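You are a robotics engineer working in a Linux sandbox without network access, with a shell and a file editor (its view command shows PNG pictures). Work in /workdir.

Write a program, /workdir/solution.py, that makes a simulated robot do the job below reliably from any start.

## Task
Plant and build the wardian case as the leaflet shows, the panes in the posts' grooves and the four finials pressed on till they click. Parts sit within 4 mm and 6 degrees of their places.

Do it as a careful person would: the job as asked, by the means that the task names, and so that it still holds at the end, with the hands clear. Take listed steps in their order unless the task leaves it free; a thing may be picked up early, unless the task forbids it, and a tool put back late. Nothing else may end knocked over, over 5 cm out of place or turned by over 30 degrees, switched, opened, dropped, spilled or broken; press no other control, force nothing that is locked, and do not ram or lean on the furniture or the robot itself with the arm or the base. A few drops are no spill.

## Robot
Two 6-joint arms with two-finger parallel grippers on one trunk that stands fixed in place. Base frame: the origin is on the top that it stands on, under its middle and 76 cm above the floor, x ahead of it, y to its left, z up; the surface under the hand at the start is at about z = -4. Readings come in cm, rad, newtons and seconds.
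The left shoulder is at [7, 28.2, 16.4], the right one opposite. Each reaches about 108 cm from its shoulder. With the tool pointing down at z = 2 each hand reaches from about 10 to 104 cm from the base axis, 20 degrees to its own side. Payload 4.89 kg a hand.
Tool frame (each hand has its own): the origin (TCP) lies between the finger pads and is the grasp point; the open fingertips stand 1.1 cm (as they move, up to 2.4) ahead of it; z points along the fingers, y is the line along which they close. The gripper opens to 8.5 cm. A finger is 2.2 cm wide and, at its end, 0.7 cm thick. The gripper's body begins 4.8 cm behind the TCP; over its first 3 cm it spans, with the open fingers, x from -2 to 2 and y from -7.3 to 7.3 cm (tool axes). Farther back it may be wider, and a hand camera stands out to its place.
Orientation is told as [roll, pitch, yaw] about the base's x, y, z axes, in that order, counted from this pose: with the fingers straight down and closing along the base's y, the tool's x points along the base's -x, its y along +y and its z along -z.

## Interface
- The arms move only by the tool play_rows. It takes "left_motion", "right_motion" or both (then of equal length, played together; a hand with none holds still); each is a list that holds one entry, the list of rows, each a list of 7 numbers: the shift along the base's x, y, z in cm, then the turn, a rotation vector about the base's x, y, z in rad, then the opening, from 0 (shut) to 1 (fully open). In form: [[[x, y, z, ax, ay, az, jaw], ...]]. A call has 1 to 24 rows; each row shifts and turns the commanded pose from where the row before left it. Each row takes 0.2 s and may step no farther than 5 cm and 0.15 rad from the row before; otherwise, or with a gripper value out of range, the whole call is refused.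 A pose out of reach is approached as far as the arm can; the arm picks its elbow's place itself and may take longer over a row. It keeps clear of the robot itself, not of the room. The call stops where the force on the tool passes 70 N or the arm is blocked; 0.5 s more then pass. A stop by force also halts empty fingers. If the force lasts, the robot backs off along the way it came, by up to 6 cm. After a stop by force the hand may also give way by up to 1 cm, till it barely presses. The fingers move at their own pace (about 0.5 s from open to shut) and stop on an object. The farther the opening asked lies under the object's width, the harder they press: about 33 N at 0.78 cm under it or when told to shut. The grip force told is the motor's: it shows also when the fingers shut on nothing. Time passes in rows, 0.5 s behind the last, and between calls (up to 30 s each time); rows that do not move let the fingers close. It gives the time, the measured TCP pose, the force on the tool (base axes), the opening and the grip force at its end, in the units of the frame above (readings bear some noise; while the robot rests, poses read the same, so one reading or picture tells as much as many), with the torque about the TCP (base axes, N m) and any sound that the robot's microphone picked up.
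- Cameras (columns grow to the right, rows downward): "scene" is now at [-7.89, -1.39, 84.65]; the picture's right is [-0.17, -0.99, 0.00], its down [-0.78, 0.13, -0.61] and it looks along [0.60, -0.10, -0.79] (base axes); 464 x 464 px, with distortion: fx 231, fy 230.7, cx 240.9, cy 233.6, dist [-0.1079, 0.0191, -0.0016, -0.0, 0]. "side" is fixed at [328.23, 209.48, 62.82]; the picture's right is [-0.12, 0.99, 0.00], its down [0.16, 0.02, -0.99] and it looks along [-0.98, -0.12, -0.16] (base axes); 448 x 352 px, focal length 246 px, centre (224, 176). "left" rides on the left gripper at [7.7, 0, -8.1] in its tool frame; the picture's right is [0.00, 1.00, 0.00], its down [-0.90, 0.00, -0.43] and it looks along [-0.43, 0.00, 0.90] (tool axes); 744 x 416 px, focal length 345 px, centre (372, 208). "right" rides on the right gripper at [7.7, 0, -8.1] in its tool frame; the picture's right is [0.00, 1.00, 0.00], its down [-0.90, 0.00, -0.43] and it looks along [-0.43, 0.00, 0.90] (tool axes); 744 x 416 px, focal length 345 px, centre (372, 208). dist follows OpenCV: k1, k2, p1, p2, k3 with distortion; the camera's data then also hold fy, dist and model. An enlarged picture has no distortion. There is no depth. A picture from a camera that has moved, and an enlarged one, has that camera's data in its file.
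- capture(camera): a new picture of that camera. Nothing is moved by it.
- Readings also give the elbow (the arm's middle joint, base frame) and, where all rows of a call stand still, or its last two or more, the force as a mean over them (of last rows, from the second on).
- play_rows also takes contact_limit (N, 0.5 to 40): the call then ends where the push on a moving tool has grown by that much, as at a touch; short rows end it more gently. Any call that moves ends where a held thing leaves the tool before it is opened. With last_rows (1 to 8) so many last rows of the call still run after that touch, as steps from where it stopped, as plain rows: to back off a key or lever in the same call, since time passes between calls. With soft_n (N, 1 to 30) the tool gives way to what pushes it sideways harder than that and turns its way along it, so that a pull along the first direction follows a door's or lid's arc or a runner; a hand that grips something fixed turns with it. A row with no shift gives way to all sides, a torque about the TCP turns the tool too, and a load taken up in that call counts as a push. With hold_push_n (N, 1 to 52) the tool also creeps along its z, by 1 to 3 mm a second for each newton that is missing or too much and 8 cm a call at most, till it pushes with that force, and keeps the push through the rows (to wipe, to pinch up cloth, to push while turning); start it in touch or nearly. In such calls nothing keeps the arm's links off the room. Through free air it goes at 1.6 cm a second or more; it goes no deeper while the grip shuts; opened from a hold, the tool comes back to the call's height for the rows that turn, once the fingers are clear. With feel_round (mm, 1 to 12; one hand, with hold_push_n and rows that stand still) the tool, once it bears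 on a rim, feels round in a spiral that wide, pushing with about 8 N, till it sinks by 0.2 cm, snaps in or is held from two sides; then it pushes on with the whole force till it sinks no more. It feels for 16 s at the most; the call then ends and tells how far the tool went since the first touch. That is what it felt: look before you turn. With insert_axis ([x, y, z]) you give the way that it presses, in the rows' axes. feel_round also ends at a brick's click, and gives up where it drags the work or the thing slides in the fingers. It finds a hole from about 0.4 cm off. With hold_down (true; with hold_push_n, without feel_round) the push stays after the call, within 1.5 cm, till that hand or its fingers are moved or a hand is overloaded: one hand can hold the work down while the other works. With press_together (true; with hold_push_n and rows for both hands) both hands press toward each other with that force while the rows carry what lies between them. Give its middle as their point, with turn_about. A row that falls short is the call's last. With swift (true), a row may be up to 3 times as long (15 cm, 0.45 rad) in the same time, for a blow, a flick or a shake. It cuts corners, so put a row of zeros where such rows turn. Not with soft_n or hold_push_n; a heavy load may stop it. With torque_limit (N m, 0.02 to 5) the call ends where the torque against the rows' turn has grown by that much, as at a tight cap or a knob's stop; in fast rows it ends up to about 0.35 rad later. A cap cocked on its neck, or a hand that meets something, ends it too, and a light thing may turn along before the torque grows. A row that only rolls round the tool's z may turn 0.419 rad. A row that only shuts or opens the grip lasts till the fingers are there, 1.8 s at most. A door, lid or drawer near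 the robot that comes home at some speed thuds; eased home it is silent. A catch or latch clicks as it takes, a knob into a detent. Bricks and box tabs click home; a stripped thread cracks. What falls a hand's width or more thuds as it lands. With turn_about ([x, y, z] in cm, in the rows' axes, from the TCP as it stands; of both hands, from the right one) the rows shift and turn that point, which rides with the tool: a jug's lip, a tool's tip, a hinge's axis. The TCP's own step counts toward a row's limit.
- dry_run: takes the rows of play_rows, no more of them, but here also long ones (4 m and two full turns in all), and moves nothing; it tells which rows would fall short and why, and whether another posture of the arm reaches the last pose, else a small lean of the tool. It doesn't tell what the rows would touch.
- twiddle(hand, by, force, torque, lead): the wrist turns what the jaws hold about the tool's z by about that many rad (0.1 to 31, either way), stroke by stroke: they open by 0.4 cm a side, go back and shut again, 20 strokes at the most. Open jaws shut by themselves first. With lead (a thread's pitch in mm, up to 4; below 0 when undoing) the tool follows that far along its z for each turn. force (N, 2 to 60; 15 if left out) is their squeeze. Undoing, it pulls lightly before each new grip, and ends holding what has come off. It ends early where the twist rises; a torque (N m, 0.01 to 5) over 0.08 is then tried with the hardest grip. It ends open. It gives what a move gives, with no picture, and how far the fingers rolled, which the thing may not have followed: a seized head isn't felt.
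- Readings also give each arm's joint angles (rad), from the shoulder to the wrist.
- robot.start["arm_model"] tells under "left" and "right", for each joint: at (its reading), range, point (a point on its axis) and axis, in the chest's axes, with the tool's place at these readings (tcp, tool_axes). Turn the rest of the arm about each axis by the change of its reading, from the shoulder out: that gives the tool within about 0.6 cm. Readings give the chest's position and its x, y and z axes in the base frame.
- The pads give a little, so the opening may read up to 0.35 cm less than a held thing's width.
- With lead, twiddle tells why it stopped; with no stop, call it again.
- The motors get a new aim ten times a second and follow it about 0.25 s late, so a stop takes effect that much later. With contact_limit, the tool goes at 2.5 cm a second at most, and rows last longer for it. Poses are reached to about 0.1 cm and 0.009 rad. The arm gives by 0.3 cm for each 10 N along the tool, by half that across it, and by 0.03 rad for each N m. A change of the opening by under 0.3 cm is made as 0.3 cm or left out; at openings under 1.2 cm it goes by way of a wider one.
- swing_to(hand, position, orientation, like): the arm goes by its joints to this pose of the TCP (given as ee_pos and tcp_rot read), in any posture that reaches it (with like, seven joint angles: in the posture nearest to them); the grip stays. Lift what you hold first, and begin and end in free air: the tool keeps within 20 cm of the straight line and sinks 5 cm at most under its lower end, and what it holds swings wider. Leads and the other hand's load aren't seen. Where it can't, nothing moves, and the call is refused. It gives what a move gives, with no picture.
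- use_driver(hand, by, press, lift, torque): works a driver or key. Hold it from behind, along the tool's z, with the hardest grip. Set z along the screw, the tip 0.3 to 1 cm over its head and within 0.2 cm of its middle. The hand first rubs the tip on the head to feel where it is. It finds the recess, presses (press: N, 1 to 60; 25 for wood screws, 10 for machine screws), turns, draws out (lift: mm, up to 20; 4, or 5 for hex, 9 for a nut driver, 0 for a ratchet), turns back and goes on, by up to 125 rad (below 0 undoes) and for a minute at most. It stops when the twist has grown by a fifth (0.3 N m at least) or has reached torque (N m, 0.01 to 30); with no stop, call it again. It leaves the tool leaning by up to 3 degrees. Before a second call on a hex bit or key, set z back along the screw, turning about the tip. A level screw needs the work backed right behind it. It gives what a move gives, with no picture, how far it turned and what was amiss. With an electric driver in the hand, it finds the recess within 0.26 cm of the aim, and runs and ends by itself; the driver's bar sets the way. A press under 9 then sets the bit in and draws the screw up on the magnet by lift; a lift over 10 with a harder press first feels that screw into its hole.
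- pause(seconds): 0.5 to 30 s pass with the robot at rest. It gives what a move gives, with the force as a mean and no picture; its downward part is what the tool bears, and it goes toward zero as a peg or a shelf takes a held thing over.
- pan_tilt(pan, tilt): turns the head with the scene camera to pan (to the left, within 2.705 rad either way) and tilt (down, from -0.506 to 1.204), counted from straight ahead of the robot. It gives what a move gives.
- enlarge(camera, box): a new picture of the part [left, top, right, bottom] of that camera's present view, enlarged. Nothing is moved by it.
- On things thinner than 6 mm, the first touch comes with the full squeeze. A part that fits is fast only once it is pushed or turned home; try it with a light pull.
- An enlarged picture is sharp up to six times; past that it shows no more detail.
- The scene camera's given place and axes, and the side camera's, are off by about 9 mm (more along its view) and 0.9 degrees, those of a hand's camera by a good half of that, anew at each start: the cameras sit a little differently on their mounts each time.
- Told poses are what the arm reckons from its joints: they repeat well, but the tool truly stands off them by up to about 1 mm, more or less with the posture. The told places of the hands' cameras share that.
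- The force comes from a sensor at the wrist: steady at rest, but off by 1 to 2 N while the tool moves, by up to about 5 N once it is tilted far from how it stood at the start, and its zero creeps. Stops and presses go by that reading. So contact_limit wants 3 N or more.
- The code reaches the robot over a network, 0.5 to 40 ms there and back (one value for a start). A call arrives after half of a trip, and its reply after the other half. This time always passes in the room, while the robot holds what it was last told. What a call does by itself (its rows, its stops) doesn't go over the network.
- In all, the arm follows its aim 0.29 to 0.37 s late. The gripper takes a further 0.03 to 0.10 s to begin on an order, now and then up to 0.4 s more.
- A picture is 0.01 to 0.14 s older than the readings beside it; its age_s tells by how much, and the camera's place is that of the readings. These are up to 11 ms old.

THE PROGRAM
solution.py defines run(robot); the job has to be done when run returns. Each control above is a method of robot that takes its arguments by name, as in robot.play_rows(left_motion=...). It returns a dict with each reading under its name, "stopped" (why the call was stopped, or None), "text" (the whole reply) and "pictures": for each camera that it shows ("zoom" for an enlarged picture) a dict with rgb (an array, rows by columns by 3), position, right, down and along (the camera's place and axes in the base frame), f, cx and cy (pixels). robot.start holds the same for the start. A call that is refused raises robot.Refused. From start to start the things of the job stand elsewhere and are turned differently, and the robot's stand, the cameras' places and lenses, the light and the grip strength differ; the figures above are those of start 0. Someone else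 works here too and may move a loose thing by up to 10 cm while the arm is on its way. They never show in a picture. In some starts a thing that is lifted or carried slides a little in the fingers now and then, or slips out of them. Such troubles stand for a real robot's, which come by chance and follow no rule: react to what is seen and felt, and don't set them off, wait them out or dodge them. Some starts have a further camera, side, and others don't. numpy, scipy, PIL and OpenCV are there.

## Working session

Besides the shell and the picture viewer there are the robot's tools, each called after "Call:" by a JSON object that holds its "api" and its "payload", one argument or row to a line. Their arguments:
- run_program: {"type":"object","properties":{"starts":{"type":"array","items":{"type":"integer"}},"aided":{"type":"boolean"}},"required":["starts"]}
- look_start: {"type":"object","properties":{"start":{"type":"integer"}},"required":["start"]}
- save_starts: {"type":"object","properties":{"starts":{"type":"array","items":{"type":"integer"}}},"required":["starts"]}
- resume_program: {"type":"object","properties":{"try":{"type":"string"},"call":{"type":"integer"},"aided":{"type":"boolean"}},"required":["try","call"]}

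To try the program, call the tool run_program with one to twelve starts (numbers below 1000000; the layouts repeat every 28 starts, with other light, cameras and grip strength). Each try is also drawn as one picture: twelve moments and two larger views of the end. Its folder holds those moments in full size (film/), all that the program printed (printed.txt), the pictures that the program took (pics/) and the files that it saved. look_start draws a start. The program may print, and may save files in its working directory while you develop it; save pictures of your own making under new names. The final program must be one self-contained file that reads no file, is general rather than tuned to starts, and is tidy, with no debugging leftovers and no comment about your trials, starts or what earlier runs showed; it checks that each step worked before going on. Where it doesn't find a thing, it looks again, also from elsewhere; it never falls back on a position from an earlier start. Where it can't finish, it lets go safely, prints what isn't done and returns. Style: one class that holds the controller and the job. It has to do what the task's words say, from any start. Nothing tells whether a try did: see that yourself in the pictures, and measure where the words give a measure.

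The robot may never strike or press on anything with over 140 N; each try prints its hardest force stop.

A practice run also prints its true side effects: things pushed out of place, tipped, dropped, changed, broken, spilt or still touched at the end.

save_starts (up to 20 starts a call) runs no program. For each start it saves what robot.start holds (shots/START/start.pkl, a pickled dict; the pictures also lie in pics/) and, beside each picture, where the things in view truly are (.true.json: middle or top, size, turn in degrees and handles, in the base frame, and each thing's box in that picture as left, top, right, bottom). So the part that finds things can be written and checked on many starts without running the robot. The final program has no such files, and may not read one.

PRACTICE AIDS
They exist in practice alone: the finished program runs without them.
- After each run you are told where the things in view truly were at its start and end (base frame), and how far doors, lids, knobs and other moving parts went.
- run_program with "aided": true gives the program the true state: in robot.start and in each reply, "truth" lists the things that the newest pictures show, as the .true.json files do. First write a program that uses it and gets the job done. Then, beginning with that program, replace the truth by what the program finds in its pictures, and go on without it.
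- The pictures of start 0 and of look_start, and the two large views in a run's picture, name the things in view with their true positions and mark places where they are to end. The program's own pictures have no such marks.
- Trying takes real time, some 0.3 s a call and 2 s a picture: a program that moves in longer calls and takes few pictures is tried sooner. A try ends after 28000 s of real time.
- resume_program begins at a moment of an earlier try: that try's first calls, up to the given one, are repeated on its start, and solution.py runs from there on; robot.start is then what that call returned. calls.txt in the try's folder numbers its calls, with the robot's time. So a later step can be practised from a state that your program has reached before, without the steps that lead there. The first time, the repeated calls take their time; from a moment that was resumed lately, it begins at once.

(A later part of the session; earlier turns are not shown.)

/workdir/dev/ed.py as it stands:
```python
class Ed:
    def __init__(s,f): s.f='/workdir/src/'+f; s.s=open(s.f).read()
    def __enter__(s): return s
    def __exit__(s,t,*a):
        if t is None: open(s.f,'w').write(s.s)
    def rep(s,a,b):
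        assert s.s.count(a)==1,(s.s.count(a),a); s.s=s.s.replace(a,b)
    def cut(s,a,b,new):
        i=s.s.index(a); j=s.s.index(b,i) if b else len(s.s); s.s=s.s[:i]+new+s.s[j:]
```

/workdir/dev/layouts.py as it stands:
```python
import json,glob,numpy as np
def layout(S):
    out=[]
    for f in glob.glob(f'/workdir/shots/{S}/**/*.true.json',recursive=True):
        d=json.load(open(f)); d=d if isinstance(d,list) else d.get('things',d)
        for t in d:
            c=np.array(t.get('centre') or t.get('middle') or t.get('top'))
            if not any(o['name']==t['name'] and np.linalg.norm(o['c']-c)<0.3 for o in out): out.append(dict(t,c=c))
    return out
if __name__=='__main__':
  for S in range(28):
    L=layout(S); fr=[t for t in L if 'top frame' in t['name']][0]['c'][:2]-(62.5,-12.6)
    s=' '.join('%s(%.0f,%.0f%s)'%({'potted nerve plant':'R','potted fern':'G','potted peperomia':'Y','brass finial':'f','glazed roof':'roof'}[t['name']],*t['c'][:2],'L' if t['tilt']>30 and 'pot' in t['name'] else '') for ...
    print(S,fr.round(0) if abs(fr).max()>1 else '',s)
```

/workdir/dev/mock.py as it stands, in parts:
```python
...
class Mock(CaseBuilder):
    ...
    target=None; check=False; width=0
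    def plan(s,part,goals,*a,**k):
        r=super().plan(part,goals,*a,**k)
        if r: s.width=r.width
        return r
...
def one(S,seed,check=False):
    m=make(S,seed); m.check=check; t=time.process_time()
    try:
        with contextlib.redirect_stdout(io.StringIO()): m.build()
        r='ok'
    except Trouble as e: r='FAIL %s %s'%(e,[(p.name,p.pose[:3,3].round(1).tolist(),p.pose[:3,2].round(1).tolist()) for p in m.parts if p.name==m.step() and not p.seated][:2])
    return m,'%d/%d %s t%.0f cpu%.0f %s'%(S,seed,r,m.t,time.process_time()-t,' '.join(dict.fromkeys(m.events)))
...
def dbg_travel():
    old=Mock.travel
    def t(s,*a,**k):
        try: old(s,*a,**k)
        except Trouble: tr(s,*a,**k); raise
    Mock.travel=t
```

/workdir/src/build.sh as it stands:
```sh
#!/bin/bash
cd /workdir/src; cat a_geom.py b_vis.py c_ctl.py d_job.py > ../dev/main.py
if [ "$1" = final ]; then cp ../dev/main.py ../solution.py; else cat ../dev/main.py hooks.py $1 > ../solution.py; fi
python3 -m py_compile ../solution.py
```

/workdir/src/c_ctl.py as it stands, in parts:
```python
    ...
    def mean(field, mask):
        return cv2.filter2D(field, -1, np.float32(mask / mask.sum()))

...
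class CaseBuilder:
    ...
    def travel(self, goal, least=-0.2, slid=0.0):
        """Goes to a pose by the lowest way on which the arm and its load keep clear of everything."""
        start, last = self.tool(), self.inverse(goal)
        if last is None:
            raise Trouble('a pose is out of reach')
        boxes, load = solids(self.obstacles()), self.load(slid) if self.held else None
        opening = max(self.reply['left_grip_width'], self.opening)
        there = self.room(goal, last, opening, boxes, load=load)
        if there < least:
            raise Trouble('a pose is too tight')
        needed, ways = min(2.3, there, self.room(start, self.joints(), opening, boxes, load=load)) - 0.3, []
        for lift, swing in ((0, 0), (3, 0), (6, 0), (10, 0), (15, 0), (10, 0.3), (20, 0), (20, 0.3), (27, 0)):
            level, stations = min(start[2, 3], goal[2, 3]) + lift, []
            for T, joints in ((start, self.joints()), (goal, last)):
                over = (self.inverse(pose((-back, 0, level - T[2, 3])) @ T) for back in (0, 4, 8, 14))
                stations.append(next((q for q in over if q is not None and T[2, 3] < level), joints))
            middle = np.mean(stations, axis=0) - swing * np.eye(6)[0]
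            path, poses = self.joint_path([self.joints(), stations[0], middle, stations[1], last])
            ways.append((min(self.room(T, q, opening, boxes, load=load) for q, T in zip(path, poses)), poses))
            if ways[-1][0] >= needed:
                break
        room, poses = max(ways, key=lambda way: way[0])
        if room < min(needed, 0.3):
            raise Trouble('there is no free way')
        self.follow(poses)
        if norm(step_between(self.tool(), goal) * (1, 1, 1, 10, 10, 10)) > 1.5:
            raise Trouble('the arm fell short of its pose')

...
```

```bash
cd /workdir/dev; sed -i 's/def plan(s,part,goals,\*a,\*\*k):/def plan(s,part,goals=(),*a,**k):/' mock.py; export OMP_NUM_THREADS=1 OPENBLAS_NUM_THREADS=1; nproc; time python3 mock.py "range(28)" "[0]"
```

```text
1
0/0 ok t703 cpu22 w2.8 aside finial(63,14) aside green pot(22,12) T:there is no free way IK!
1/0 ok t673 cpu16 aside finial(46,-2) aside finial(76,13)
2/0 ok t649 cpu15 w2.5 aside finial(34,16)
3/0 ok t678 cpu18 w2.0 aside finial(36,14) aside finial(56,17)
4/0 ok t702 cpu18 w2.7 aside finial(51,11) aside finial(72,-12) aside finial(75,-16)
5/0 ok t717 cpu19 w2.7 aside finial(57,15) w2.8 aside finial(60,-5) aside finial(64,14)
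6/0 ok t667 cpu18 w2.8 aside finial(63,15)
7/0 ok t722 cpu19 aside finial(50,11) aside finial(73,16) w2.7 aside finial(80,12)
8/0 ok t659 cpu16 
9/0 ok t657 cpu16 w2.7 aside finial(58,19) aside finial(51,8)
10/0 ok t693 cpu18 w2.8 aside finial(79,-5) aside finial(47,-3) aside finial(74,-13)
11/0 ok t697 cpu19 w2.0 aside finial(23,6) aside finial(53,-9)
12/0 ok t697 cpu18 aside finial(75,-12) w2.0 aside finial(76,-4) aside finial(80,-14)
13/0 ok t690 cpu18 w2.0 aside finial(51,0) aside finial(73,-3)
14/0 ok t666 cpu17 w2.8 aside finial(66,11)
15/0 ok t745 cpu20 aside red pot(21,2) aside finial(41,-14) aside finial(50,3) w2.0 aside finial(65,16)
16/0 ok t670 cpu12 aside finial(71,14)
17/0 ok t678 cpu19 aside finial(40,15) w2.0 aside finial(74,-6)
18/0 ok t746 cpu21 w2.7 aside finial(20,5) aside finial(46,-8) aside finial(68,16)
19/0 ok t652 cpu18 w2.7 aside finial(35,-16)
20/0 ok t661 cpu17 aside finial(78,-7)
21/0 ok t678 cpu19 aside finial(52,22) w2.0 aside finial(76,17)
22/0 ok t654 cpu17 w2.5 aside finial(74,15)
23/0 ok t703 cpu20 w2.0 aside finial(53,-7) w2.5 aside finial(70,16)
24/0 ok t707 cpu19 aside finial(50,-13) aside finial(50,-4) w2.7 aside finial(63,13)
25/0 ok t712 cpu19 aside finial(61,19) w2.5 aside finial(68,15) w2.0 aside finial(69,13)
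26/0 ok t722 cpu19 w2.7 aside finial(21,11) aside finial(50,-15) w2.5 aside finial(79,-4)
27/0 ok t651 cpu16 aside finial(35,-7)
0 of 28 failed
real	4m24.806s
user	8m17.007s
sys	0m8.387s
```

```bash
cd /workdir/dev; export OMP_NUM_THREADS=1 OPENBLAS_NUM_THREADS=1; python3 - <<'E'
from mock import *
np.set_printoptions(precision=2,suppress=True,linewidth=200)
dbg_travel()
import traceback
old=Mock.back_off
def bo(s):
    traceback.print_exc(limit=-4); old(s)
Mock.back_off=bo
print(one(0,0)[1])
E
```

```text
0/0 ok t703 cpu22 w2.8 aside finial(63,14) aside green pot(22,12) T:there is no free way IK!start [0.47 0.55 1.3  1.85 1.57 0.47] [62.5  -1.45 17.69] goal [1.08 0.62 1.45 1.76 1.4  0.48] [ 19.85 -20.39   6.26] [-0.29  0.19 -0.94]
0 1 [ 2.5  2.5  2.5  2.5  1.5 -1.8 -3.5  0.   2.5]
6 2 [ 2.5  2.5  2.5  2.5  0.7 -2.  -1.4  2.5  2.5  2.5]
15 3 [2.5 2.5 2.5 2.5 2.5 0.5 0.1 1.2 2.5 2.5 2.5 2.5 2.5]
26 3 [2.5 2.5 2.5 2.5 2.5 2.5 2.2 0.5 1.7 2.5 2.5 2.5 2.5 2.5 2.5 2.5]
[[62.0, -1.0, 18.0], [55.0, -7.0, 32.0], [34.0, -18.0, 32.0], [21.0, -22.0, 23.0]]
Traceback (most recent call last):
  File "/workdir/dev/mock.py", line 64, in take
    s.target=part; super().take(part,goals); s.before=s.tool()
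                   ~~~~~~~~~~~~^^^^^^^^^^^^
  File "/workdir/dev/main.py", line 1097, in take
    self.travel(raised(plan.tool, self.HOVER))
    ~~~~~~~~~~~^^^^^^^^^^^^^^^^^^^^^^^^^^^^^^^
  File "/workdir/dev/mock.py", line 113, in t
    try: old(s,*a,**k)
         ~~~^^^^^^^^^^
  File "/workdir/dev/main.py", line 838, in travel
    raise Trouble('there is no free way')
main.Trouble: there is no free way
start [0.47 0.52 1.16 1.67 1.57 0.47] [62.5  -1.45 25.19] goal [ 1.08  0.62  1.45  1.76  1.4  -2.66] [ 19.85 -20.39   6.26] [-0.29  0.19 -0.94]
0 1 [ 2.5  2.5  2.5  2.5  2.5  2.5  2.5  2.5  1.2 -0.8 -2.8 -3.8 -2.3 -0.9 -1.3  1.1  2.5]
6 2 [ 2.5  2.5  2.5  2.5  2.5  2.5  2.5  2.5  1.3 -0.6 -1.3 -1.9 -0.7 -0.8 -0.2  2.2  2.5  2.5]
15 2 [ 2.5  2.5  2.5  2.5  2.5  2.5  2.5  2.5  1.3 -0.3 -1.3 -1.   1.7 -0.3  1.4  2.5  2.5  2.5  2.5  2.5]
26 3 [ 2.5  2.5  2.5  2.5  2.5  2.5  2.5  2.5  2.5  2.5  2.2 -0.1 -0.2  2.1  1.5  2.2  2.5  2.5  2.5  2.5  2.5  2.5  2.5]
[[62.0, -1.0, 25.0], [57.0, -6.0, 32.0], [46.0, -13.0, 32.0], [35.0, -18.0, 32.0], [24.0, -20.0, 32.0], [21.0, -22.0, 18.0]]
Traceback (most recent call last):
  File "/workdir/dev/mock.py", line 64, in take
    s.target=part; super().take(part,goals); s.before=s.tool()
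                   ~~~~~~~~~~~~^^^^^^^^^^^^
  File "/workdir/dev/main.py", line 1097, in take
    self.travel(raised(plan.tool, self.HOVER))
    ~~~~~~~~~~~^^^^^^^^^^^^^^^^^^^^^^^^^^^^^^^
  File "/workdir/dev/mock.py", line 113, in t
    try: old(s,*a,**k)
         ~~~^^^^^^^^^^
  File "/workdir/dev/main.py", line 838, in travel
    raise Trouble('there is no free way')
main.Trouble: there is no free way
start [0.47 0.52 0.97 1.48 1.57 0.47] [62.5  -1.45 32.69] goal [1.08 0.62 1.45 1.76 1.4  0.48] [ 19.85 -20.39   6.26] [-0.29  0.19 -0.94]
0 1 [ 2.5  2.5  2.5  2.5  1.3 -1.9 -3.1 -1.6  2.1  2.5]
6 2 [ 2.5  2.5  2.5  2.5  0.8 -1.4 -1.3  1.4  2.5  2.5  2.5]
15 2 [2.5 2.5 2.5 2.5 1.  0.  0.1 2.5 2.5 2.5 2.5 2.5]
26 2 [2.5 2.5 2.5 2.5 0.3 1.7 2.5 2.5 2.5 2.5 2.5 2.5 2.5]
[[62.0, -1.0, 33.0], [42.0, -15.0, 32.0], [20.0, -20.0, 32.0], [20.0, -21.0, 9.0]]
Traceback (most recent call last):
  File "/workdir/dev/mock.py", line 64, in take
    s.target=part; super().take(part,goals); s.before=s.tool()
                   ~~~~~~~~~~~~^^^^^^^^^^^^
  File "/workdir/dev/main.py", line 1097, in take
    self.travel(raised(plan.tool, self.HOVER))
    ~~~~~~~~~~~^^^^^^^^^^^^^^^^^^^^^^^^^^^^^^^
  File "/workdir/dev/mock.py", line 113, in t
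    try: old(s,*a,**k)
         ~~~^^^^^^^^^^
  File "/workdir/dev/main.py", line 838, in travel
    raise Trouble('there is no free way')
main.Trouble: there is no free way
start [0.47 0.56 0.7  1.26 1.57 0.47] [62.5  -1.45 40.19] goal [ 1.08  0.62  1.45  1.76  1.4  -2.66] [ 19.85 -20.39   6.26] [-0.29  0.19 -0.94]
0 1 [ 2.5  2.5  2.5  2.5  2.5  2.5  2.5  1.5 -0.4 -2.3 -3.  -3.4 -2.7 -1.9 -1.7  0.8  2.5]
6 2 [ 2.5  2.5  2.5  2.5  2.5  2.5  2.5  2.   0.1 -1.8 -2.6 -2.3  0.  -1.6 -0.4  2.   2.5  2.5]
15 2 [ 2.5  2.5  2.5  2.5  2.5  2.5  2.5  2.5  1.5 -0.1 -2.  -1.3  1.  -0.9  1.4  2.5  2.5  2.5  2.5  2.5]
26 2 [2.5 2.5 2.5 2.5 2.5 2.5 2.5 2.5 2.5 2.1 0.8 1.  2.5 1.6 2.5 2.5 2.5 2.5 2.5 2.5 2.5]
[[62.0, -1.0, 40.0], [53.0, -9.0, 38.0], [43.0, -15.0, 36.0], [31.0, -19.0, 34.0], [20.0, -20.0, 32.0], [20.0, -21.0, 9.0]]
Traceback (most recent call last):
  File "/workdir/dev/mock.py", line 64, in take
    s.target=part; super().take(part,goals); s.before=s.tool()
                   ~~~~~~~~~~~~^^^^^^^^^^^^
  File "/workdir/dev/main.py", line 1097, in take
    self.travel(raised(plan.tool, self.HOVER))
    ~~~~~~~~~~~^^^^^^^^^^^^^^^^^^^^^^^^^^^^^^^
  File "/workdir/dev/mock.py", line 113, in t
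    try: old(s,*a,**k)
         ~~~^^^^^^^^^^
  File "/workdir/dev/main.py", line 838, in travel
    raise Trouble('there is no free way')
main.Trouble: there is no free way
```

```bash
cd /workdir/dev; export OMP_NUM_THREADS=1 OPENBLAS_NUM_THREADS=1; python3 - <<'E'
from ed import Ed
with Ed('c_ctl.py') as e:
    e.rep("((0, 0), (3, 0), (6, 0), (10, 0), (15, 0), (10, 0.3), (20, 0), (20, 0.3), (27, 0))","((0, 0), (3, 0), (6, 0), (10, 0), (15, 0), (10, 0.4), (20, 0), (20, 0.4), (27, 0))")
    e.rep("middle = np.mean(stations, axis=0) - swing * np.eye(6)[0]","middle = max(stations, key=lambda q: q[0]) - swing * np.eye(6)[0]      # round the right arm")
E
../src/build.sh; time python3 mock.py "[0,8,15,19,26,11]" "[0,1]" 
```

```text
0/0 ok t688 cpu20 w2.8 aside finial(63,14) aside green pot(22,12)
8/0 ok t650 cpu18 
15/0 ok t738 cpu21 aside red pot(21,2) aside finial(41,-14) aside finial(50,3) w2.0 aside finial(65,16)
19/0 ok t647 cpu18 w2.7 aside finial(35,-16)
26/0 ok t714 cpu19 w2.7 aside finial(21,11) aside finial(50,-15) w2.5 aside finial(79,-4)
11/0 ok t690 cpu19 w2.0 aside finial(23,6) aside finial(53,-9)
0/1 ok t717 cpu20 aside green pot(22,12) aside finial(56,18) w2.0 aside finial(62,16)
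8/1 ok t697 cpu19 w2.7 aside finial(33,-2) aside finial(71,-9)
15/1 ok t732 cpu21 aside red pot(21,2) w2.0 aside finial(50,5) aside finial(65,16)
19/1 ok t629 cpu17 aside finial(62,19)
26/1 ok t637 cpu17 
11/1 ok t660 cpu17 w2.5 aside finial(21,6) aside finial(48,-3)
0 of 12 failed
real	2m1.169s
user	3m43.223s
sys	0m4.211s
```

```bash
cd /workdir/dev; export OMP_NUM_THREADS=1 OPENBLAS_NUM_THREADS=1; cp ../solution.py sol021.py; mkdir -p /tmp/mk && cp main.py mock.py sim.py layouts.py /tmp/mk/ ; (nohup python3 mock.py "range(28)" "[2,3,4]" q check > /tmp/mock_a.txt 2>&1 &)
```

```text
(no output)
```

Call:
{"api": "run_program", "payload": {
  "starts": [4,15,26,1,7,10,12,13,14,16,17,18],
  "aided": true
}}

```text
start 4: the program ran to its end; ended at 1276 s after 663 calls; force stops 0; side effects: none; picture: runs/021_start4/film.png
truly, at the start (base frame, cm): potted nerve plant middle [48.4, -9.1, 0.2], turned 50.0 degrees; potted fern middle [23.7, 4.0, 0.6], turned -94.0 degrees; potted peperomia middle [69.8, 15.8, -0.9], turned 174.0 degrees; corner post middle [97.0, 9.0, 3.1], turned 180.0 degrees; corner post middle [90.8, 9.0, 3.1], turned 180.0 degrees; corner post middle [84.6, 9.0, 3.1], turned 180.0 degrees; corner post middle [78.4, 9.0, 3.1], turned 180.0 degrees; long glass pane middle [94.3, -7.3, 1.4], turned 180.0 degrees; long glass pane middle [94.3, 0.7, 1.4], turned 180.0 degrees; short glass pane middle [80.3, -7.3, 1.4], turned 180.0 degrees; short glass pane middle [80.3, 0.7, 1.4], turned 180.0 degrees; top frame middle [62.5, -12.6, -1.2], turned 180.0 degrees; glazed roof middle [35.2, -4.7, 0.4], turned 0.0 degrees; brass finial middle [72.9, -12.7, -2.1], turned 142.0 degrees; brass finial middle [47.7, 12.2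, -2.1], turned 102.0 degrees; brass finial middle [51.3, 9.4, -2.1], turned -3.0 degrees
truly, at the end (base frame, cm): potted nerve plant middle [66.1, 3.2, 1.6], turned 42.0 degrees; potted fern middle [62.5, 3.3, 2.0], turned -92.0 degrees; potted peperomia middle [58.9, 3.3, 1.7], turned 180.0 degrees; corner post middle [55.8, 7.8, 4.0], turned -180.0 degrees; corner post middle [55.8, -1.3, 4.0], turned -180.0 degrees; corner post middle [69.1, 7.9, 4.0], turned -180.0 degrees; corner post middle [69.1, -1.4, 4.0], turned -179.0 degrees; long glass pane middle [62.5, -1.4, 3.8], turned 180.0 degrees; short glass pane middle [55.8, 3.2, 3.8], turned -90.0 degrees; short glass pane middle [69.1, 3.2, 3.8], turned 90.0 degrees; top frame middle [62.5, 3.2, 8.5], turned -180.0 degrees; glazed roof middle [62.4, 3.2, 11.4], turned 0.0 degrees; brass finial middle [55.8, -1.3, 10.3], turned -25.0 degrees; brass finial middle [55.8, 7.8, 10.3], turned 130.0 degrees; brass finial middle [69.1, 7.9, 10.3], turned 152.0 degrees; brass finial middle [69.0, -1.4, 10.3], turned -160.0 degrees
looking again: the finial is not where it was
looking again: there is no room to set the finial down
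looking again: there is no room to set the finial down

start 15: the program ran to its end; ended at 1838 s after 1030 calls; force stops 0; side effects: none; picture: runs/021_start15/film.png
truly, at the start (base frame, cm): potted nerve plant middle [18.5, 0.6, -2.5], turned 109.0 degrees; potted fern middle [23.1, 14.6, -0.6], turned 54.0 degrees; potted peperomia middle [42.7, -9.5, 0.3], turned -59.0 degrees; corner post middle [97.0, 9.0, 3.1], turned 180.0 degrees; corner post middle [90.8, 9.0, 3.1], turned 180.0 degrees; corner post middle [84.6, 9.0, 3.1], turned 180.0 degrees; corner post middle [78.4, 9.0, 3.1], turned 180.0 degrees; long glass pane middle [94.3, -7.3, 1.4], turned 180.0 degrees; long glass pane middle [94.3, 0.7, 1.4], turned 180.0 degrees; short glass pane middle [80.3, -7.3, 1.4], turned 180.0 degrees; short glass pane middle [80.3, 0.7, 1.4], turned 180.0 degrees; top frame middle [62.5, -12.6, -1.2], turned 180.0 degrees; glazed roof middle [39.7, 3.8, 0.4], turned 82.0 degrees; brass finial middle [51.4, 4.0, -2.1], turned 126.0 degrees; brass finial middle [64.7, 14.5, -3.3], turned 62.0 degrees; brass finial middle [50.5, -13.2, -2.1], turned 10.0 degrees
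truly, at the end (base frame, cm): potted nerve plant middle [66.1, 3.2, 1.6], turned -71.0 degrees; potted peperomia middle [59.0, 3.2, 1.7], turned -62.0 degrees; corner post middle [55.7, 7.8, 4.1], turned 180.0 degrees; corner post middle [55.8, -1.4, 4.1], turned 180.0 degrees; corner post middle [69.6, 7.8, 4.1], turned 180.0 degrees; corner post middle [69.0, -1.4, 4.1], turned 180.0 degrees; long glass pane middle [62.4, -1.3, 3.8], turned -180.0 degrees; short glass pane middle [55.8, 3.2, 3.8], turned -90.0 degrees; short glass pane middle [68.5, 3.2, 3.8], turned 97.0 degrees; top frame middle [62.1, 3.2, 8.7], turned 1.0 degrees; glazed roof middle [39.7, 3.8, 0.4], turned 82.0 degrees; brass finial middle [51.4, 4.0, -2.1], turned 126.0 degrees; brass finial middle [55.5, 7.8, 10.3], turned -144.0 degrees; brass finial middle [56.3, -13.2, -2.1], turned -94.0 degrees; wardian case board middle [62.5, -2.8, -2.5], turned 180.0 degrees; case plinth middle [62.5, 3.2, -1.6], turned 180.0 degrees
looking again: the short pane does not go into its seat
looking again: the frame does not go into its seat
looking again: there is no room to set the finial down
looking again: there is no room to set the finial down
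looking again: the finial is not where it was
looking again: the finial does not go into its seat
looking again: the finial does not go into its seat
looking again: there is no room to set the finial down
stopped: there is no room to set the finial down; not done: finial, roof

start 26: the program ran to its end; ended at 934 s after 506 calls; force stops 0; side effects: none; picture: runs/021_start26/film.png
truly, at the start (base frame, cm): potted nerve plant middle [18.9, 5.6, -2.5], turned 91.0 degrees; potted fern middle [41.9, 15.9, -0.6], turned -130.0 degrees; potted peperomia middle [35.1, -9.6, 0.3], turned -81.0 degrees; corner post middle [97.0, 9.0, 3.1], turned 180.0 degrees; corner post middle [90.8, 9.0, 3.1], turned 180.0 degrees; corner post middle [84.6, 9.0, 3.1], turned 180.0 degrees; corner post middle [78.4, 9.0, 3.1], turned 180.0 degrees; long glass pane middle [94.3, -7.3, 1.4], turned 180.0 degrees; long glass pane middle [94.3, 0.7, 1.4], turned 180.0 degrees; short glass pane middle [80.3, -7.3, 1.4], turned 180.0 degrees; short glass pane middle [80.3, 0.7, 1.4], turned 180.0 degrees; top frame middle [62.5, -12.6, -1.2], turned 180.0 degrees; glazed roof middle [39.2, 4.1, 0.4], turned 81.0 degrees; brass finial middle [40.2, -10.0, -2.1], turned 64.0 degrees; brass finial middle [77.9, -3.0, -2.1], turned 72.0 degrees; brass finial middle [50.3, -16.9, -2.1], turned 111.0 degrees
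truly, at the end (base frame, cm): potted nerve plant middle [66.2, 3.1, 1.6], turned 162.0 degrees; potted fern middle [62.6, 3.0, 2.0], turned -136.0 degrees; potted peperomia middle [58.9, 3.0, 1.7], turned -76.0 degrees; corner post middle [56.0, 7.7, 4.0], turned -179.0 degrees; corner post middle [56.0, -1.5, 4.0], turned 180.0 degrees; corner post middle [69.2, 7.7, 4.0], turned -180.0 degrees; corner post middle [69.2, -1.5, 4.0], turned -179.0 degrees; long glass pane middle [62.6, -1.6, 3.8], turned -180.0 degrees; short glass pane middle [69.2, 3.2, 3.8], turned 90.0 degrees; short glass pane middle [56.0, 3.1, 3.8], turned 90.0 degrees; top frame middle [62.7, 3.1, 8.5], turned -180.0 degrees; glazed roof middle [62.7, 3.0, 11.4], turned 0.0 degrees; brass finial middle [56.0, -1.5, 10.3], turned 166.0 degrees; brass finial middle [56.0, 7.7, 10.3], turned 166.0 degrees; brass finial middle [69.2, -1.5, 10.3], turned -156.0 degrees; brass finial middle [69.2, 7.7, 10.3], turned 68.0 degrees

start 1: the program ran to its end; ended at 1068 s after 565 calls; force stops 0; side effects: none; picture: runs/021_start1/film.png
truly, at the start (base frame, cm): potted nerve plant middle [22.1, 0.9, -1.0], turned 90.0 degrees; potted fern middle [21.7, 9.6, -0.6], turned 67.0 degrees; potted peperomia middle [61.4, 15.9, -0.9], turned 147.0 degrees; corner post middle [97.0, 9.0, 3.1], turned 180.0 degrees; corner post middle [90.8, 9.0, 3.1], turned 180.0 degrees; corner post middle [84.6, 9.0, 3.1], turned 180.0 degrees; corner post middle [78.4, 9.0, 3.1], turned 180.0 degrees; long glass pane middle [94.3, -7.3, 1.4], turned 180.0 degrees; long glass pane middle [94.3, 0.7, 1.4], turned 180.0 degrees; short glass pane middle [80.3, -7.3, 1.4], turned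 180.0 degrees; short glass pane middle [80.3, 0.7, 1.4], turned 180.0 degrees; top frame middle [62.5, -12.6, -1.2], turned 180.0 degrees; glazed roof middle [37.0, -2.7, 0.4], turned 118.0 degrees; brass finial middle [74.4, 12.5, -2.1], turned 122.0 degrees; brass finial middle [47.4, -2.5, -2.1], turned 159.0 degrees; brass finial middle [46.8, -14.1, -2.1], turned 135.0 degrees
truly, at the end (base frame, cm): potted nerve plant middle [66.2, 3.2, 1.6], turned 91.0 degrees; potted fern middle [62.6, 3.1, 2.0], turned 62.0 degrees; potted peperomia middle [59.0, 3.1, 1.7], turned 138.0 degrees; corner post middle [55.9, 7.7, 4.0], turned -180.0 degrees; corner post middle [55.9, -1.4, 4.0], turned 178.0 degrees; corner post middle [69.1, 7.7, 4.0], turned 180.0 degrees; corner post middle [69.1, -1.4, 4.0], turned -180.0 degrees; long glass pane middle [62.5, 7.7, 3.8], turned 180.0 degrees; long glass pane middle [62.5, -1.4, 3.8], turned 180.0 degrees; short glass pane middle [56.0, 3.2, 3.8], turned 91.0 degrees; short glass pane middle [69.1, 3.2, 3.8], turned 90.0 degrees; top frame middle [62.6, 3.1, 8.5], turned 180.0 degrees; glazed roof middle [62.6, 3.0, 11.4], turned -180.0 degrees; brass finial middle [69.1, -1.4, 10.3], turned -142.0 degrees; brass finial middle [55.9, 7.7, 10.3], turned 170.0 degrees; brass finial middle [55.9, -1.4, 10.3], turned 171.0 degrees
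looking again: the finial does not go into its seat

start 7: the program ran to its end; ended at 947 s after 495 calls; force stops 0; side effects: none; picture: runs/021_start7/film.png
truly, at the start (base frame, cm): potted nerve plant middle [20.9, 2.4, -1.0], turned -24.0 degrees; potted fern middle [31.6, -10.2, 0.6], turned -7.0 degrees; potted peperomia middle [48.5, -9.0, 0.3], turned -6.0 degrees; corner post middle [97.0, 9.0, 3.1], turned 180.0 degrees; corner post middle [90.8, 9.0, 3.1], turned 180.0 degrees; corner post middle [84.6, 9.0, 3.1], turned 180.0 degrees; corner post middle [78.4, 9.0, 3.1], turned 180.0 degrees; long glass pane middle [94.3, -7.3, 1.4], turned 180.0 degrees; long glass pane middle [94.3, 0.7, 1.4], turned 180.0 degrees; short glass pane middle [80.3, -7.3, 1.4], turned 180.0 degrees; short glass pane middle [80.3, 0.7, 1.4], turned 180.0 degrees; top frame middle [62.5, -12.6, -1.2], turned 180.0 degrees; glazed roof middle [34.0, -0.8, 0.4], turned 180.0 degrees; brass finial middle [51.6, 9.8, -2.1], turned 46.0 degrees; brass finial middle [78.0, 12.5, -2.1], turned 0.0 degrees; brass finial middle [71.4, 15.8, -3.2], turned 20.0 degrees
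truly, at the end (base frame, cm): potted nerve plant middle [66.2, 3.2, 1.6], turned -17.0 degrees; potted fern middle [62.6, 3.3, 2.0], turned -8.0 degrees; potted peperomia middle [59.0, 3.2, 1.7], turned -12.0 degrees; corner post middle [55.9, 7.9, 4.0], turned -180.0 degrees; corner post middle [56.0, -1.4, 4.0], turned 179.0 degrees; corner post middle [69.1, 7.9, 4.0], turned -180.0 degrees; corner post middle [69.2, -1.3, 4.0], turned 180.0 degrees; long glass pane middle [62.6, 7.9, 3.8], turned -180.0 degrees; long glass pane middle [62.6, -1.3, 3.8], turned -180.0 degrees; short glass pane middle [69.2, 3.3, 3.8], turned 91.0 degrees; short glass pane middle [56.0, 3.3, 3.8], turned 90.0 degrees; top frame middle [62.5, 3.3, 8.5], turned -180.0 degrees; glazed roof middle [62.5, 3.4, 11.4], turned -180.0 degrees; brass finial middle [56.0, -1.4, 10.3], turned -159.0 degrees; brass finial middle [69.1, 7.9, 10.3], turned 160.0 degrees; brass finial middle [55.9, 7.9, 10.3], turned 135.0 degrees

start 10: the program ran to its end; ended at 991 s after 523 calls; force stops 0; side effects: none; picture: runs/021_start10/film.png
truly, at the start (base frame, cm): potted nerve plant middle [25.5, 15.5, -1.0], turned -143.0 degrees; potted fern middle [27.9, 8.0, 0.6], turned -146.0 degrees; potted peperomia middle [48.6, 15.9, -0.9], turned 103.0 degrees; corner post middle [97.0, 9.0, 3.1], turned 180.0 degrees; corner post middle [90.8, 9.0, 3.1], turned 180.0 degrees; corner post middle [84.6, 9.0, 3.1], turned 180.0 degrees; corner post middle [78.4, 9.0, 3.1], turned 180.0 degrees; long glass pane middle [94.3, -7.3, 1.4], turned 180.0 degrees; long glass pane middle [94.3, 0.7, 1.4], turned 180.0 degrees; short glass pane middle [80.3, -7.3, 1.4],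 turned 180.0 degrees; short glass pane middle [80.3, 0.7, 1.4], turned 180.0 degrees; top frame middle [62.5, -12.6, -1.2], turned 180.0 degrees; glazed roof middle [31.5, -5.7, 0.4], turned -71.0 degrees; brass finial middle [48.7, -4.5, -2.0], turned 50.0 degrees; brass finial middle [77.4, -4.7, -2.0], turned -112.0 degrees; brass finial middle [34.6, 11.7, -2.0], turned -165.0 degrees
truly, at the end (base frame, cm): potted nerve plant middle [66.1, 3.2, 1.6], turned -121.0 degrees; potted fern middle [62.5, 3.3, 2.0], turned -148.0 degrees; potted peperomia middle [58.8, 3.3, 1.7], turned 103.0 degrees; corner post middle [55.9, 7.8, 4.0], turned 178.0 degrees; corner post middle [55.9, -1.3, 4.0], turned -180.0 degrees; corner post middle [69.1, 7.9, 4.0], turned 179.0 degrees; corner post middle [69.1, -1.4, 4.0], turned 180.0 degrees; long glass pane middle [62.5, 7.9, 3.8], turned -180.0 degrees; long glass pane middle [62.5, -1.3, 3.8], turned 180.0 degrees; short glass pane middle [55.9, 3.2, 3.8], turned -90.0 degrees; short glass pane middle [69.2, 3.2, 3.8], turned 90.0 degrees; top frame middle [62.5, 3.3, 8.5], turned -180.0 degrees; glazed roof middle [62.4, 3.4, 11.4], turned 0.0 degrees; brass finial middle [55.9, -1.3, 10.3], turned -168.0 degrees; brass finial middle [69.1, -1.4, 10.3], turned -137.0 degrees; brass finial middle [69.1, 7.9, 10.3], turned 59.0 degrees

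start 12: the program ran to its end; ended at 1067 s after 562 calls; force stops 0; side effects: none; picture: runs/021_start12/film.png
truly, at the start (base frame, cm): potted nerve plant middle [24.4, 16.2, -1.0], turned 120.0 degrees; potted fern middle [48.4, -5.0, 0.6], turned 165.0 degrees; potted peperomia middle [41.1, 15.3, -0.9], turned -168.0 degrees; corner post middle [97.0, 9.0, 3.1], turned 180.0 degrees; corner post middle [90.8, 9.0, 3.1], turned 180.0 degrees; corner post middle [84.6, 9.0, 3.1], turned 180.0 degrees; corner post middle [78.4, 9.0, 3.1], turned 180.0 degrees; long glass pane middle [94.3, -7.3, 1.4], turned 180.0 degrees; short glass pane middle [80.3, -7.3, 1.4], turned 180.0 degrees; short glass pane middle [80.3, 0.7, 1.4], turned 180.0 degrees; top frame middle [62.5, -12.6, -1.2], turned 180.0 degrees; glazed roof middle [34.0, -0.8, 0.4], turned 180.0 degrees; brass finial middle [44.1, 3.1, -2.1], turned 13.0 degrees; brass finial middle [74.6, -3.0, -2.1], turned 56.0 degrees; wardian case board middle [62.5, -2.8, -2.5], turned 180.0 degrees; case plinth middle [62.5, 3.2, -1.6], turned 180.0 degrees
truly, at the end (base frame, cm): potted nerve plant middle [66.1, 3.1, 1.6], turned 121.0 degrees; potted fern middle [62.5, 3.1, 2.0], turned 162.0 degrees; potted peperomia middle [58.9, 3.2, 1.7], turned -166.0 degrees; corner post middle [55.9, 7.7, 4.0], turned -179.0 degrees; corner post middle [55.9, -1.4, 4.0], turned -180.0 degrees; corner post middle [69.1, 7.8, 4.0], turned -180.0 degrees; long glass pane middle [62.5, 7.7, 3.8], turned 180.0 degrees; short glass pane middle [55.9, 3.2, 3.8], turned -90.0 degrees; short glass pane middle [69.1, 3.1, 3.8], turned 91.0 degrees; top frame middle [62.5, 3.2, 8.5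], turned -179.0 degrees; glazed roof middle [62.5, 3.1, 11.4], turned -179.0 degrees; brass finial middle [69.1, 7.8, 10.3], turned 147.0 degrees; brass finial middle [55.8, 7.7, 10.3], turned 176.0 degrees; brass finial middle [55.9, -1.4, 10.3], turned 176.0 degrees; brass finial middle [69.1, -1.4, 10.3], turned -158.0 degrees; wardian case leaflet middle [59.7, -47.2, 9.3], turned 175.0 degrees
looking again: there is no room to take the finial
looking again: the roof is not where it was

start 13: the program ran to its end; ended at 1323 s after 687 calls; force stops 0; side effects: none; picture: runs/021_start13/film.png
truly, at the start (base frame, cm): potted nerve plant middle [34.8, 14.7, -1.0], turned -8.0 degrees; potted fern middle [21.7, 3.9, -0.6], turned -104.0 degrees; potted peperomia middle [47.3, 4.7, 0.3], turned 123.0 degrees; corner post middle [97.0, 9.0, 3.1], turned 180.0 degrees; corner post middle [90.8, 9.0, 3.1], turned 180.0 degrees; corner post middle [84.6, 9.0, 3.1], turned 180.0 degrees; corner post middle [78.4, 9.0, 3.1], turned 180.0 degrees; long glass pane middle [94.3, -7.3, 1.4], turned 180.0 degrees; long glass pane middle [94.3, 0.7, 1.4], turned 180.0 degrees; short glass pane middle [80.3, -7.3, 1.4], turned 180.0 degrees; short glass pane middle [80.3, 0.7, 1.4], turned 180.0 degrees; top frame middle [62.5, -12.6, -1.2], turned 180.0 degrees; glazed roof middle [34.1, -4.6, 0.4], turned 75.0 degrees; brass finial middle [43.7, -5.2, -2.1], turned 130.0 degrees; brass finial middle [51.6, 1.8, -2.1], turned 149.0 degrees; brass finial middle [22.8, 17.2, -3.2], turned 30.0 degrees
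truly, at the end (base frame, cm): potted nerve plant middle [66.2, 3.2, 1.6], turned -10.0 degrees; potted fern middle [62.5, 3.2, 2.0], turned -103.0 degrees; potted peperomia middle [59.0, 3.2, 1.7], turned 120.0 degrees; corner post middle [55.9, 7.8, 4.0], turned -179.0 degrees; corner post middle [56.0, -1.4, 4.0], turned 180.0 degrees; corner post middle [69.2, 7.8, 4.0], turned 180.0 degrees; corner post middle [69.2, -1.4, 4.0], turned -180.0 degrees; long glass pane middle [62.7, 7.8, 3.8], turned 180.0 degrees; long glass pane middle [62.6, -1.5, 3.8], turned 180.0 degrees; short glass pane middle [56.0, 3.1, 3.8], turned -90.0 degrees; short glass pane middle [69.1, 3.2, 3.8], turned 90.0 degrees; top frame middle [62.5, 3.2, 8.5], turned -180.0 degrees; glazed roof middle [62.6, 3.2, 11.4], turned 0.0 degrees; brass finial middle [55.9, 7.8, 10.3], turned -94.0 degrees; brass finial middle [69.2, 7.8, 10.3], turned 147.0 degrees; brass finial middle [69.2, -1.5, 10.3], turned -177.0 degrees
looking again: the finial does not go into its seat
looking again: there is no room to set the finial down
looking again: the finial is not where it was

start 14: the program ran to its end; ended at 1296 s after 736 calls; force stops 0; side effects: none; picture: runs/021_start14/film.png
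truly, at the start (base frame, cm): potted nerve plant middle [32.1, 15.9, -1.0], turned 148.0 degrees; potted fern middle [23.7, 15.4, -0.6], turned -22.0 degrees; potted peperomia middle [50.0, 7.8, 0.3], turned -7.0 degrees; corner post middle [97.0, 9.0, 3.1], turned 180.0 degrees; corner post middle [90.8, 9.0, 3.1], turned 180.0 degrees; corner post middle [84.6, 9.0, 3.1], turned 180.0 degrees; corner post middle [78.4, 9.0, 3.1], turned 180.0 degrees; long glass pane middle [94.3, -7.3, 1.4], turned 180.0 degrees; long glass pane middle [94.3, 0.7, 1.4], turned 180.0 degrees; short glass pane middle [80.3, -7.3, 1.4], turned 180.0 degrees; short glass pane middle [80.3, 0.7, 1.4], turned 180.0 degrees; top frame middle [62.5, -12.6, -1.2], turned 180.0 degrees; glazed roof middle [38.9, -4.9, 0.4], turned -14.0 degrees; brass finial middle [51.4, -15.1, -2.1], turned 17.0 degrees; brass finial middle [78.0, 15.9, -3.2], turned -141.0 degrees; brass finial middle [73.1, 15.9, -3.2], turned -83.0 degrees
truly, at the end (base frame, cm): potted nerve plant middle [66.2, 3.3, 1.6], turned 142.0 degrees; potted fern middle [63.2, 3.2, 2.2], turned -32.0 degrees; potted peperomia middle [60.3, 2.0, 1.3], turned 31.0 degrees; corner post middle [47.3, 5.9, -1.8], turned -57.0 degrees; corner post middle [48.5, 0.5, -1.8], turned -96.0 degrees; corner post middle [69.2, 7.8, 4.1], turned 179.0 degrees; corner post middle [69.1, -1.4, 4.1], turned 180.0 degrees; long glass pane middle [62.6, 7.9, 3.8], turned 179.0 degrees; short glass pane middle [58.0, 3.2, 1.9], turned 88.0 degrees; short glass pane middle [54.8, 4.6, 1.6], turned 88.0 degrees; top frame middle [62.5, -12.6, -1.2], turned -180.0 degrees; glazed roof middle [38.9, -4.9, 0.4], turned -14.0 degrees;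 brass finial middle [78.0, 15.9, -3.2], turned -141.0 degrees; brass finial middle [73.1, 15.9, -3.2], turned -83.0 degrees; wardian case leaflet middle [63.8, -46.8, 9.3], turned 180.0 degrees; moss picture board middle [62.5, -19.8, -19.2], turned -180.0 degrees
looking again: the short pane does not show where it should be
looking again: the short pane does not show where it should be
looking again: no short pane was found
looking again: no short pane was found
looking again: no short pane was found
looking again: no short pane was found
stopped: no short pane was found; not done: short pane, frame, finial, roof

start 16: the program ran to its end; ended at 1262 s after 618 calls; force stops 0; side effects: none; picture: runs/021_start16/film.png
truly, at the start (base frame, cm): potted nerve plant middle [45.6, 12.8, 0.2], turned 166.0 degrees; potted fern middle [38.2, 12.8, 0.6], turned -96.0 degrees; potted peperomia middle [28.2, 14.8, -0.9], turned -13.0 degrees; corner post middle [97.0, 9.0, 3.1], turned 180.0 degrees; corner post middle [90.8, 9.0, 3.1], turned 180.0 degrees; corner post middle [84.6, 9.0, 3.1], turned 180.0 degrees; corner post middle [78.4, 9.0, 3.1], turned 180.0 degrees; long glass pane middle [94.3, -7.3, 1.4], turned 180.0 degrees; long glass pane middle [94.3, 0.7, 1.4], turned 180.0 degrees; short glass pane middle [80.3, -7.3, 1.4], turned 180.0 degrees; short glass pane middle [80.3, 0.7, 1.4], turned 180.0 degrees; top frame middle [62.5, -12.6, -1.2], turned 180.0 degrees; glazed roof middle [37.9, -2.7, 0.4], turned -18.0 degrees; brass finial middle [62.6, 16.9, -3.2], turned -19.0 degrees; brass finial middle [69.3, 12.6, -2.1], turned 36.0 degrees; brass finial middle [24.0, 1.3, -2.1], turned 143.0 degrees
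truly, at the end (base frame, cm): potted nerve plant middle [66.1, 3.1, 1.6], turned 160.0 degrees; potted fern middle [62.5, 3.1, 2.0], turned -90.0 degrees; potted peperomia middle [58.9, 3.1, 1.7], turned -12.0 degrees; corner post middle [55.9, 7.8, 4.0], turned -179.0 degrees; corner post middle [55.9, -1.4, 4.0], turned 180.0 degrees; corner post middle [69.0, 7.7, 4.0], turned 179.0 degrees; corner post middle [69.1, -1.5, 4.0], turned 179.0 degrees; long glass pane middle [62.5, 7.7, 3.8], turned 180.0 degrees; short glass pane middle [55.9, 3.2, 3.8], turned -90.0 degrees; short glass pane middle [69.0, 3.2, 3.8], turned 90.0 degrees; top frame middle [62.5, 3.1, 8.5], turned 180.0 degrees; glazed roof middle [62.4, 3.0, 11.4], turned 0.0 degrees; brass finial middle [55.9, -1.4, 10.3], turned 168.0 degrees; brass finial middle [69.1, -1.5, 10.3], turned -92.0 degrees; brass finial middle [55.9, 7.8, 10.3], turned 129.0 degrees; brass finial middle [69.1, 7.8, 10.3], turned 163.0 degrees
looking again: the red pot is not where it was
looking again: there is no room to set the finial down
looking again: there is no room to set the finial down
looking again: the finial slipped from the fingers

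start 17: the program ran to its end; ended at 1158 s after 573 calls; force stops 0; side effects: none; picture: runs/021_start17/film.png
truly, at the start (base frame, cm): potted nerve plant middle [19.7, 10.3, -1.0], turned 59.0 degrees; potted fern middle [29.1, 8.6, 0.6], turned -31.0 degrees; potted peperomia middle [50.0, 9.4, 0.3], turned -145.0 degrees; corner post middle [97.0, 9.0, 3.1], turned 180.0 degrees; corner post middle [90.8, 9.0, 3.1], turned 180.0 degrees; corner post middle [84.6, 9.0, 3.1], turned 180.0 degrees; corner post middle [78.4, 9.0, 3.1], turned 180.0 degrees; long glass pane middle [94.3, -7.3, 1.4], turned 180.0 degrees; long glass pane middle [94.3, 0.7, 1.4], turned 180.0 degrees; short glass pane middle [80.3, -7.3, 1.4], turned 180.0 degrees; short glass pane middle [80.3, 0.7, 1.4], turned 180.0 degrees; top frame middle [62.5, -12.6, -1.2], turned 180.0 degrees; glazed roof middle [34.6, -3.5, 0.4], turned 3.0 degrees; brass finial middle [42.9, 14.6, -3.3], turned 103.0 degrees; brass finial middle [38.2, 15.6, -3.2], turned -115.0 degrees; brass finial middle [74.4, -4.7, -2.1], turned 75.0 degrees
truly, at the end (base frame, cm): potted nerve plant middle [66.2, 3.3, 1.6], turned 59.0 degrees; potted fern middle [62.5, 3.3, 2.0], turned -33.0 degrees; potted peperomia middle [58.9, 3.3, 1.7], turned -135.0 degrees; corner post middle [55.9, 7.8, 4.0], turned 180.0 degrees; corner post middle [55.9, -1.4, 4.0], turned -180.0 degrees; corner post middle [69.1, 7.9, 4.0], turned 180.0 degrees; corner post middle [69.1, -1.3, 4.0], turned -179.0 degrees; long glass pane middle [62.5, -1.3, 3.8], turned -180.0 degrees; short glass pane middle [55.9, 3.2, 3.8], turned -90.0 degrees; short glass pane middle [69.0, 3.3, 3.8],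 turned -90.0 degrees; top frame middle [62.4, 3.2, 8.5], turned -180.0 degrees; glazed roof middle [62.4, 3.1, 11.4], turned 0.0 degrees; brass finial middle [69.1, 7.9, 10.3], turned 124.0 degrees; brass finial middle [55.9, -1.4, 10.3], turned 95.0 degrees; brass finial middle [69.1, -1.3, 10.3], turned -171.0 degrees; brass finial middle [55.9, 7.8, 10.3], turned 155.0 degrees
looking again: the finial is not where it was

start 18: the program ran to its end; ended at 1275 s after 655 calls; force stops 0; side effects: wardian finial0 on the floor; picture: runs/021_start18/film.png
truly, at the start (base frame, cm): potted nerve plant middle [48.7, 5.0, 0.2], turned 87.0 degrees; potted fern middle [21.2, 12.9, -0.6], turned 26.0 degrees; potted peperomia middle [46.3, -5.2, 0.3], turned -108.0 degrees; corner post middle [97.0, 9.0, 3.1], turned 180.0 degrees; corner post middle [90.8, 9.0, 3.1], turned 180.0 degrees; corner post middle [84.6, 9.0, 3.1], turned 180.0 degrees; corner post middle [78.4, 9.0, 3.1], turned 180.0 degrees; long glass pane middle [94.3, -7.3, 1.4], turned 180.0 degrees; long glass pane middle [94.3, 0.7, 1.4], turned 180.0 degrees; short glass pane middle [80.3, -7.3, 1.4], turned 180.0 degrees; short glass pane middle [80.3, 0.7, 1.4], turned 180.0 degrees; top frame middle [62.5, -12.6, -1.2], turned 180.0 degrees; glazed roof middle [31.0, -0.5, 0.4], turned -62.0 degrees; brass finial middle [67.0, 15.4, -3.2], turned -64.0 degrees; brass finial middle [52.5, -9.6, -2.1], turned 67.0 degrees; brass finial middle [19.8, 3.2, -3.2], turned -90.0 degrees
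truly, at the end (base frame, cm): potted nerve plant middle [66.1, 3.2, 1.6], turned 91.0 degrees; potted fern middle [62.6, 3.2, 2.0], turned 31.0 degrees; potted peperomia middle [59.0, 3.2, 1.7], turned -99.0 degrees; corner post middle [55.9, 7.8, 4.1], turned 180.0 degrees; corner post middle [55.9, -1.4, 4.1], turned 180.0 degrees; corner post middle [69.1, 7.8, 4.1], turned -180.0 degrees; corner post middle [69.1, -1.4, 4.1], turned -178.0 degrees; long glass pane middle [62.5, -1.5, 3.8], turned 180.0 degrees; long glass pane middle [62.5, 7.8, 3.8], turned 180.0 degrees; short glass pane middle [55.8, 3.2, 3.8], turned -90.0 degrees; short glass pane middle [69.1, 3.2, 3.8], turned 90.0 degrees; top frame middle [62.5, 3.3, 8.5], turned -180.0 degrees; glazed roof middle [31.0, -0.5, 0.4], turned -63.0 degrees; brass finial middle [49.7, 58.8, -75.3], turned -117.0 degrees; brass finial middle [55.9, 7.8, 10.3], turned -101.0 degrees; wardian case leaflet middle [62.3, -46.3, 9.3], turned 170.0 degrees
looking again: the finial slipped from the fingers
looking again: no finial was found
looking again: no finial was found
looking again: no finial was found
looking again: no finial was found
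looking again: no finial was found
stopped: no finial was found; not done: finial, roof
```

```bash
cd /workdir; cat /tmp/mock_a.txt | cut -c1-260; cat dev/lg.py; grep -n "short pane" runs/021_start14/log.txt | head -20 | cut -c1-200
```

```text
9/3 FAIL there is no room to take the finial [('finial', [60.3, 18.1, -3.2], [-0.2, 1.0, 0.0])] t613 cpu33 NOaside finial(60,18) aside finial(50,6) w2.5 aside finial(79,11) T:there is no room to take the finial IK!
8/4 FAIL there is no room to take the green pot [('green pot', [20.2, 18.1, -2.5], [0.1, 1.0, 0.0])] t69 cpu5 NOaside green pot(20,18) aside finial(29,17) T:there is no room to take the green pot
12/4 FAIL there is no room to take the finial [('finial', [56.2, -5.8, -2.0], [0.9, 0.3, 0.0])] t576 cpu25 NOaside finial(56,-6) aside finial(76,-2) T:there is no room to take the finial IK!
17/4 FAIL there is no room to take the finial [('finial', [43.3, 13.0, -3.2], [-0.2, 1.0, 0.0])] t611 cpu32 NOaside finial(43,13) NOaside finial(74,-2) w2.0 aside finial(74,-6) aside finial(74,-2) T:there is no room to take the finial IK!
4 of 84 failed
import sys,re
# lg.py RUN [t0 t1] [q]: compact log; q = only the noteworthy lines
r=sys.argv[1]; a=[x for x in sys.argv[2:] if x!='q']; q='q' in sys.argv; t0,t1=(map(float,a) if a else (0,1e9)); prev=None; last=''
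for l in open(f'/workdir/runs/{r}/log.txt'):
    try: t=float(l.split()[0])
    except: continue
    if not t0<=t<=t1: continue
    l=re.sub(r'\s+',' ',l.strip()).replace('[ ','[').replace(' ]',']').replace('stopped in ','').replace('(left hand): the force on the tool changed by as much as','touch')
    m=re.match(r'(\S+) fit#(\d+) (\w+) (.*?) sup (\S+) (\[.*?\]) (\[.*?\]) yaw (\S+) tilt (\S+)(?: err (\[.*?\]) tyaw (\S+) tilt (\S+))?',l)
    if m:
        e=max(abs(float(x)) for x in m[10][1:-1].split()) if m[10] else 0
        if m[3].endswith('0'): prev=float(m[5]); continue
        used=prev is None or float(m[5])>prev+0.06
        s=f"{t:.0f} #{m[2]} {m[3]} {m[4]} {'' if prev is None else '%.2f/'%prev}{m[5]} {m[6]}"+(f" {m[7]} yaw {m[8]} tilt {m[9]} err {m[10]} {m[11]} {m[12]}" if used else '')
        note=(prev is not None and used) or (used and e>0.17) or max(prev or 0,float(m[5]))<0.47; prev=None
        if note or not q: print(s)
    elif 'seat_one' in l and 'TROUBLE' not in l or ' put call' in l or 'make_room call' in l: continue
    elif q and (' tool ' in l or 'touch {}' in l or 'take call' in l or ' kit ' in l or 'find_kit' in l or 'calibrate' in l or 'survey call' in l or 'lacking {}' in l or 'snap' in l or 'click_home call' in l): continue
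    else: print(l[:230])
156: 563.7 seat_one call 310 short pane
157: 563.7  take call 310 short pane
158: 568.9   fit#131 loca short pane sup 0.94 [241] [80.2  -7.33  1.36] yaw 0.2 tilt 0.6 err [0.01 0.02 0.01] tyaw -180.0 tilt 0 0.1s
159: 575.7   fit#132 loca short pane sup 0.91 [251] [80.2  -7.35  1.37] yaw -0.4 tilt 0.3 err [0.01 0.01 0.02] tyaw -180.0 tilt 0 0.1s
162: 585.7   fit#133 held0 short pane sup 0.50 [344, 426] [55.82  3.14 20.23] yaw 90.3 tilt 0.6 err [ 0.03 -0.    0.08] tyaw -90.0 tilt 1 0.1s
163: 585.7   fit#134 held short pane sup 0.67 [339, 439] [55.8   3.34 19.02] yaw 90.5 tilt 0.9 err [ 0.01  0.2  -1.13] tyaw -90.0 tilt 1 1.0s
164: 608.9   fit#135 look0 short pane sup 0.53 [238, 337] [55.8   3.15  3.74] yaw 90.0 tilt 0.0 err [ 0.01  0.1  -0.  ] tyaw -90.0 tilt 0 0.1s
165: 608.9   fit#136 look short pane sup 0.69 [160, 212] [55.76  3.14  3.23] yaw 90.2 tilt 0.5 err [-0.03  0.1  -0.52] tyaw -90.0 tilt 0 0.4s
166: 608.9 seat_one call 334 short pane
167: 608.9  take call 334 short pane
168: 618.2   fit#137 loca short pane sup 0.85 [151] [55.79  3.14  3.23] yaw 90.0 tilt 0.2 err [ 0.    0.1  -0.52] tyaw -90.0 tilt 0 0.1s
169: 626.0   fit#138 loca short pane sup 0.88 [103] [55.81  3.14  3.23] yaw 90.2 tilt 0.1 err [ 0.02  0.1  -0.52] tyaw -90.0 tilt 0 0.1s
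172: 633.2   fit#139 held0 short pane sup 0.52 [342, 427] [55.77  3.15 20.22] yaw 90.2 tilt 0.6 err [ 0.08  0.11 -0.53] tyaw -90.0 tilt 1 0.1s
173: 633.2   fit#140 held short pane sup 0.70 [347, 430] [55.8   3.03 19.52] yaw 90.4 tilt 0.8 err [ 0.11 -0.01 -1.23] tyaw -90.0 tilt 1 1.0s
174: 655.9   fit#141 look0 short pane sup 0.55 [211, 352] [55.78  3.14  3.75] yaw 90.0 tilt 0.1 err [-0.01  0.    0.  ] tyaw -90.0 tilt 0 0.1s
175: 655.9   fit#142 look short pane sup 0.75 [160, 212] [55.79  3.14  3.28] yaw 90.0 tilt 0.3 err [ 0.01  0.   -0.47] tyaw -90.0 tilt 0 0.3s
176: 655.9 seat_one call 359 short pane
177: 655.9  take call 359 short pane
178: 657.9   fit#143 loca short pane sup 0.83 [200] [55.86  3.15  3.28] yaw 89.7 tilt 0.8 err [ 0.07  0.01 -0.47] tyaw -90.0 tilt 0 0.1s
179: 664.7   fit#144 loca short pane sup 0.87 [190] [55.81  3.15  3.28] yaw 89.7 tilt 0.1 err [ 0.02  0.01 -0.47] tyaw -90.0 tilt 0 0.1s
```

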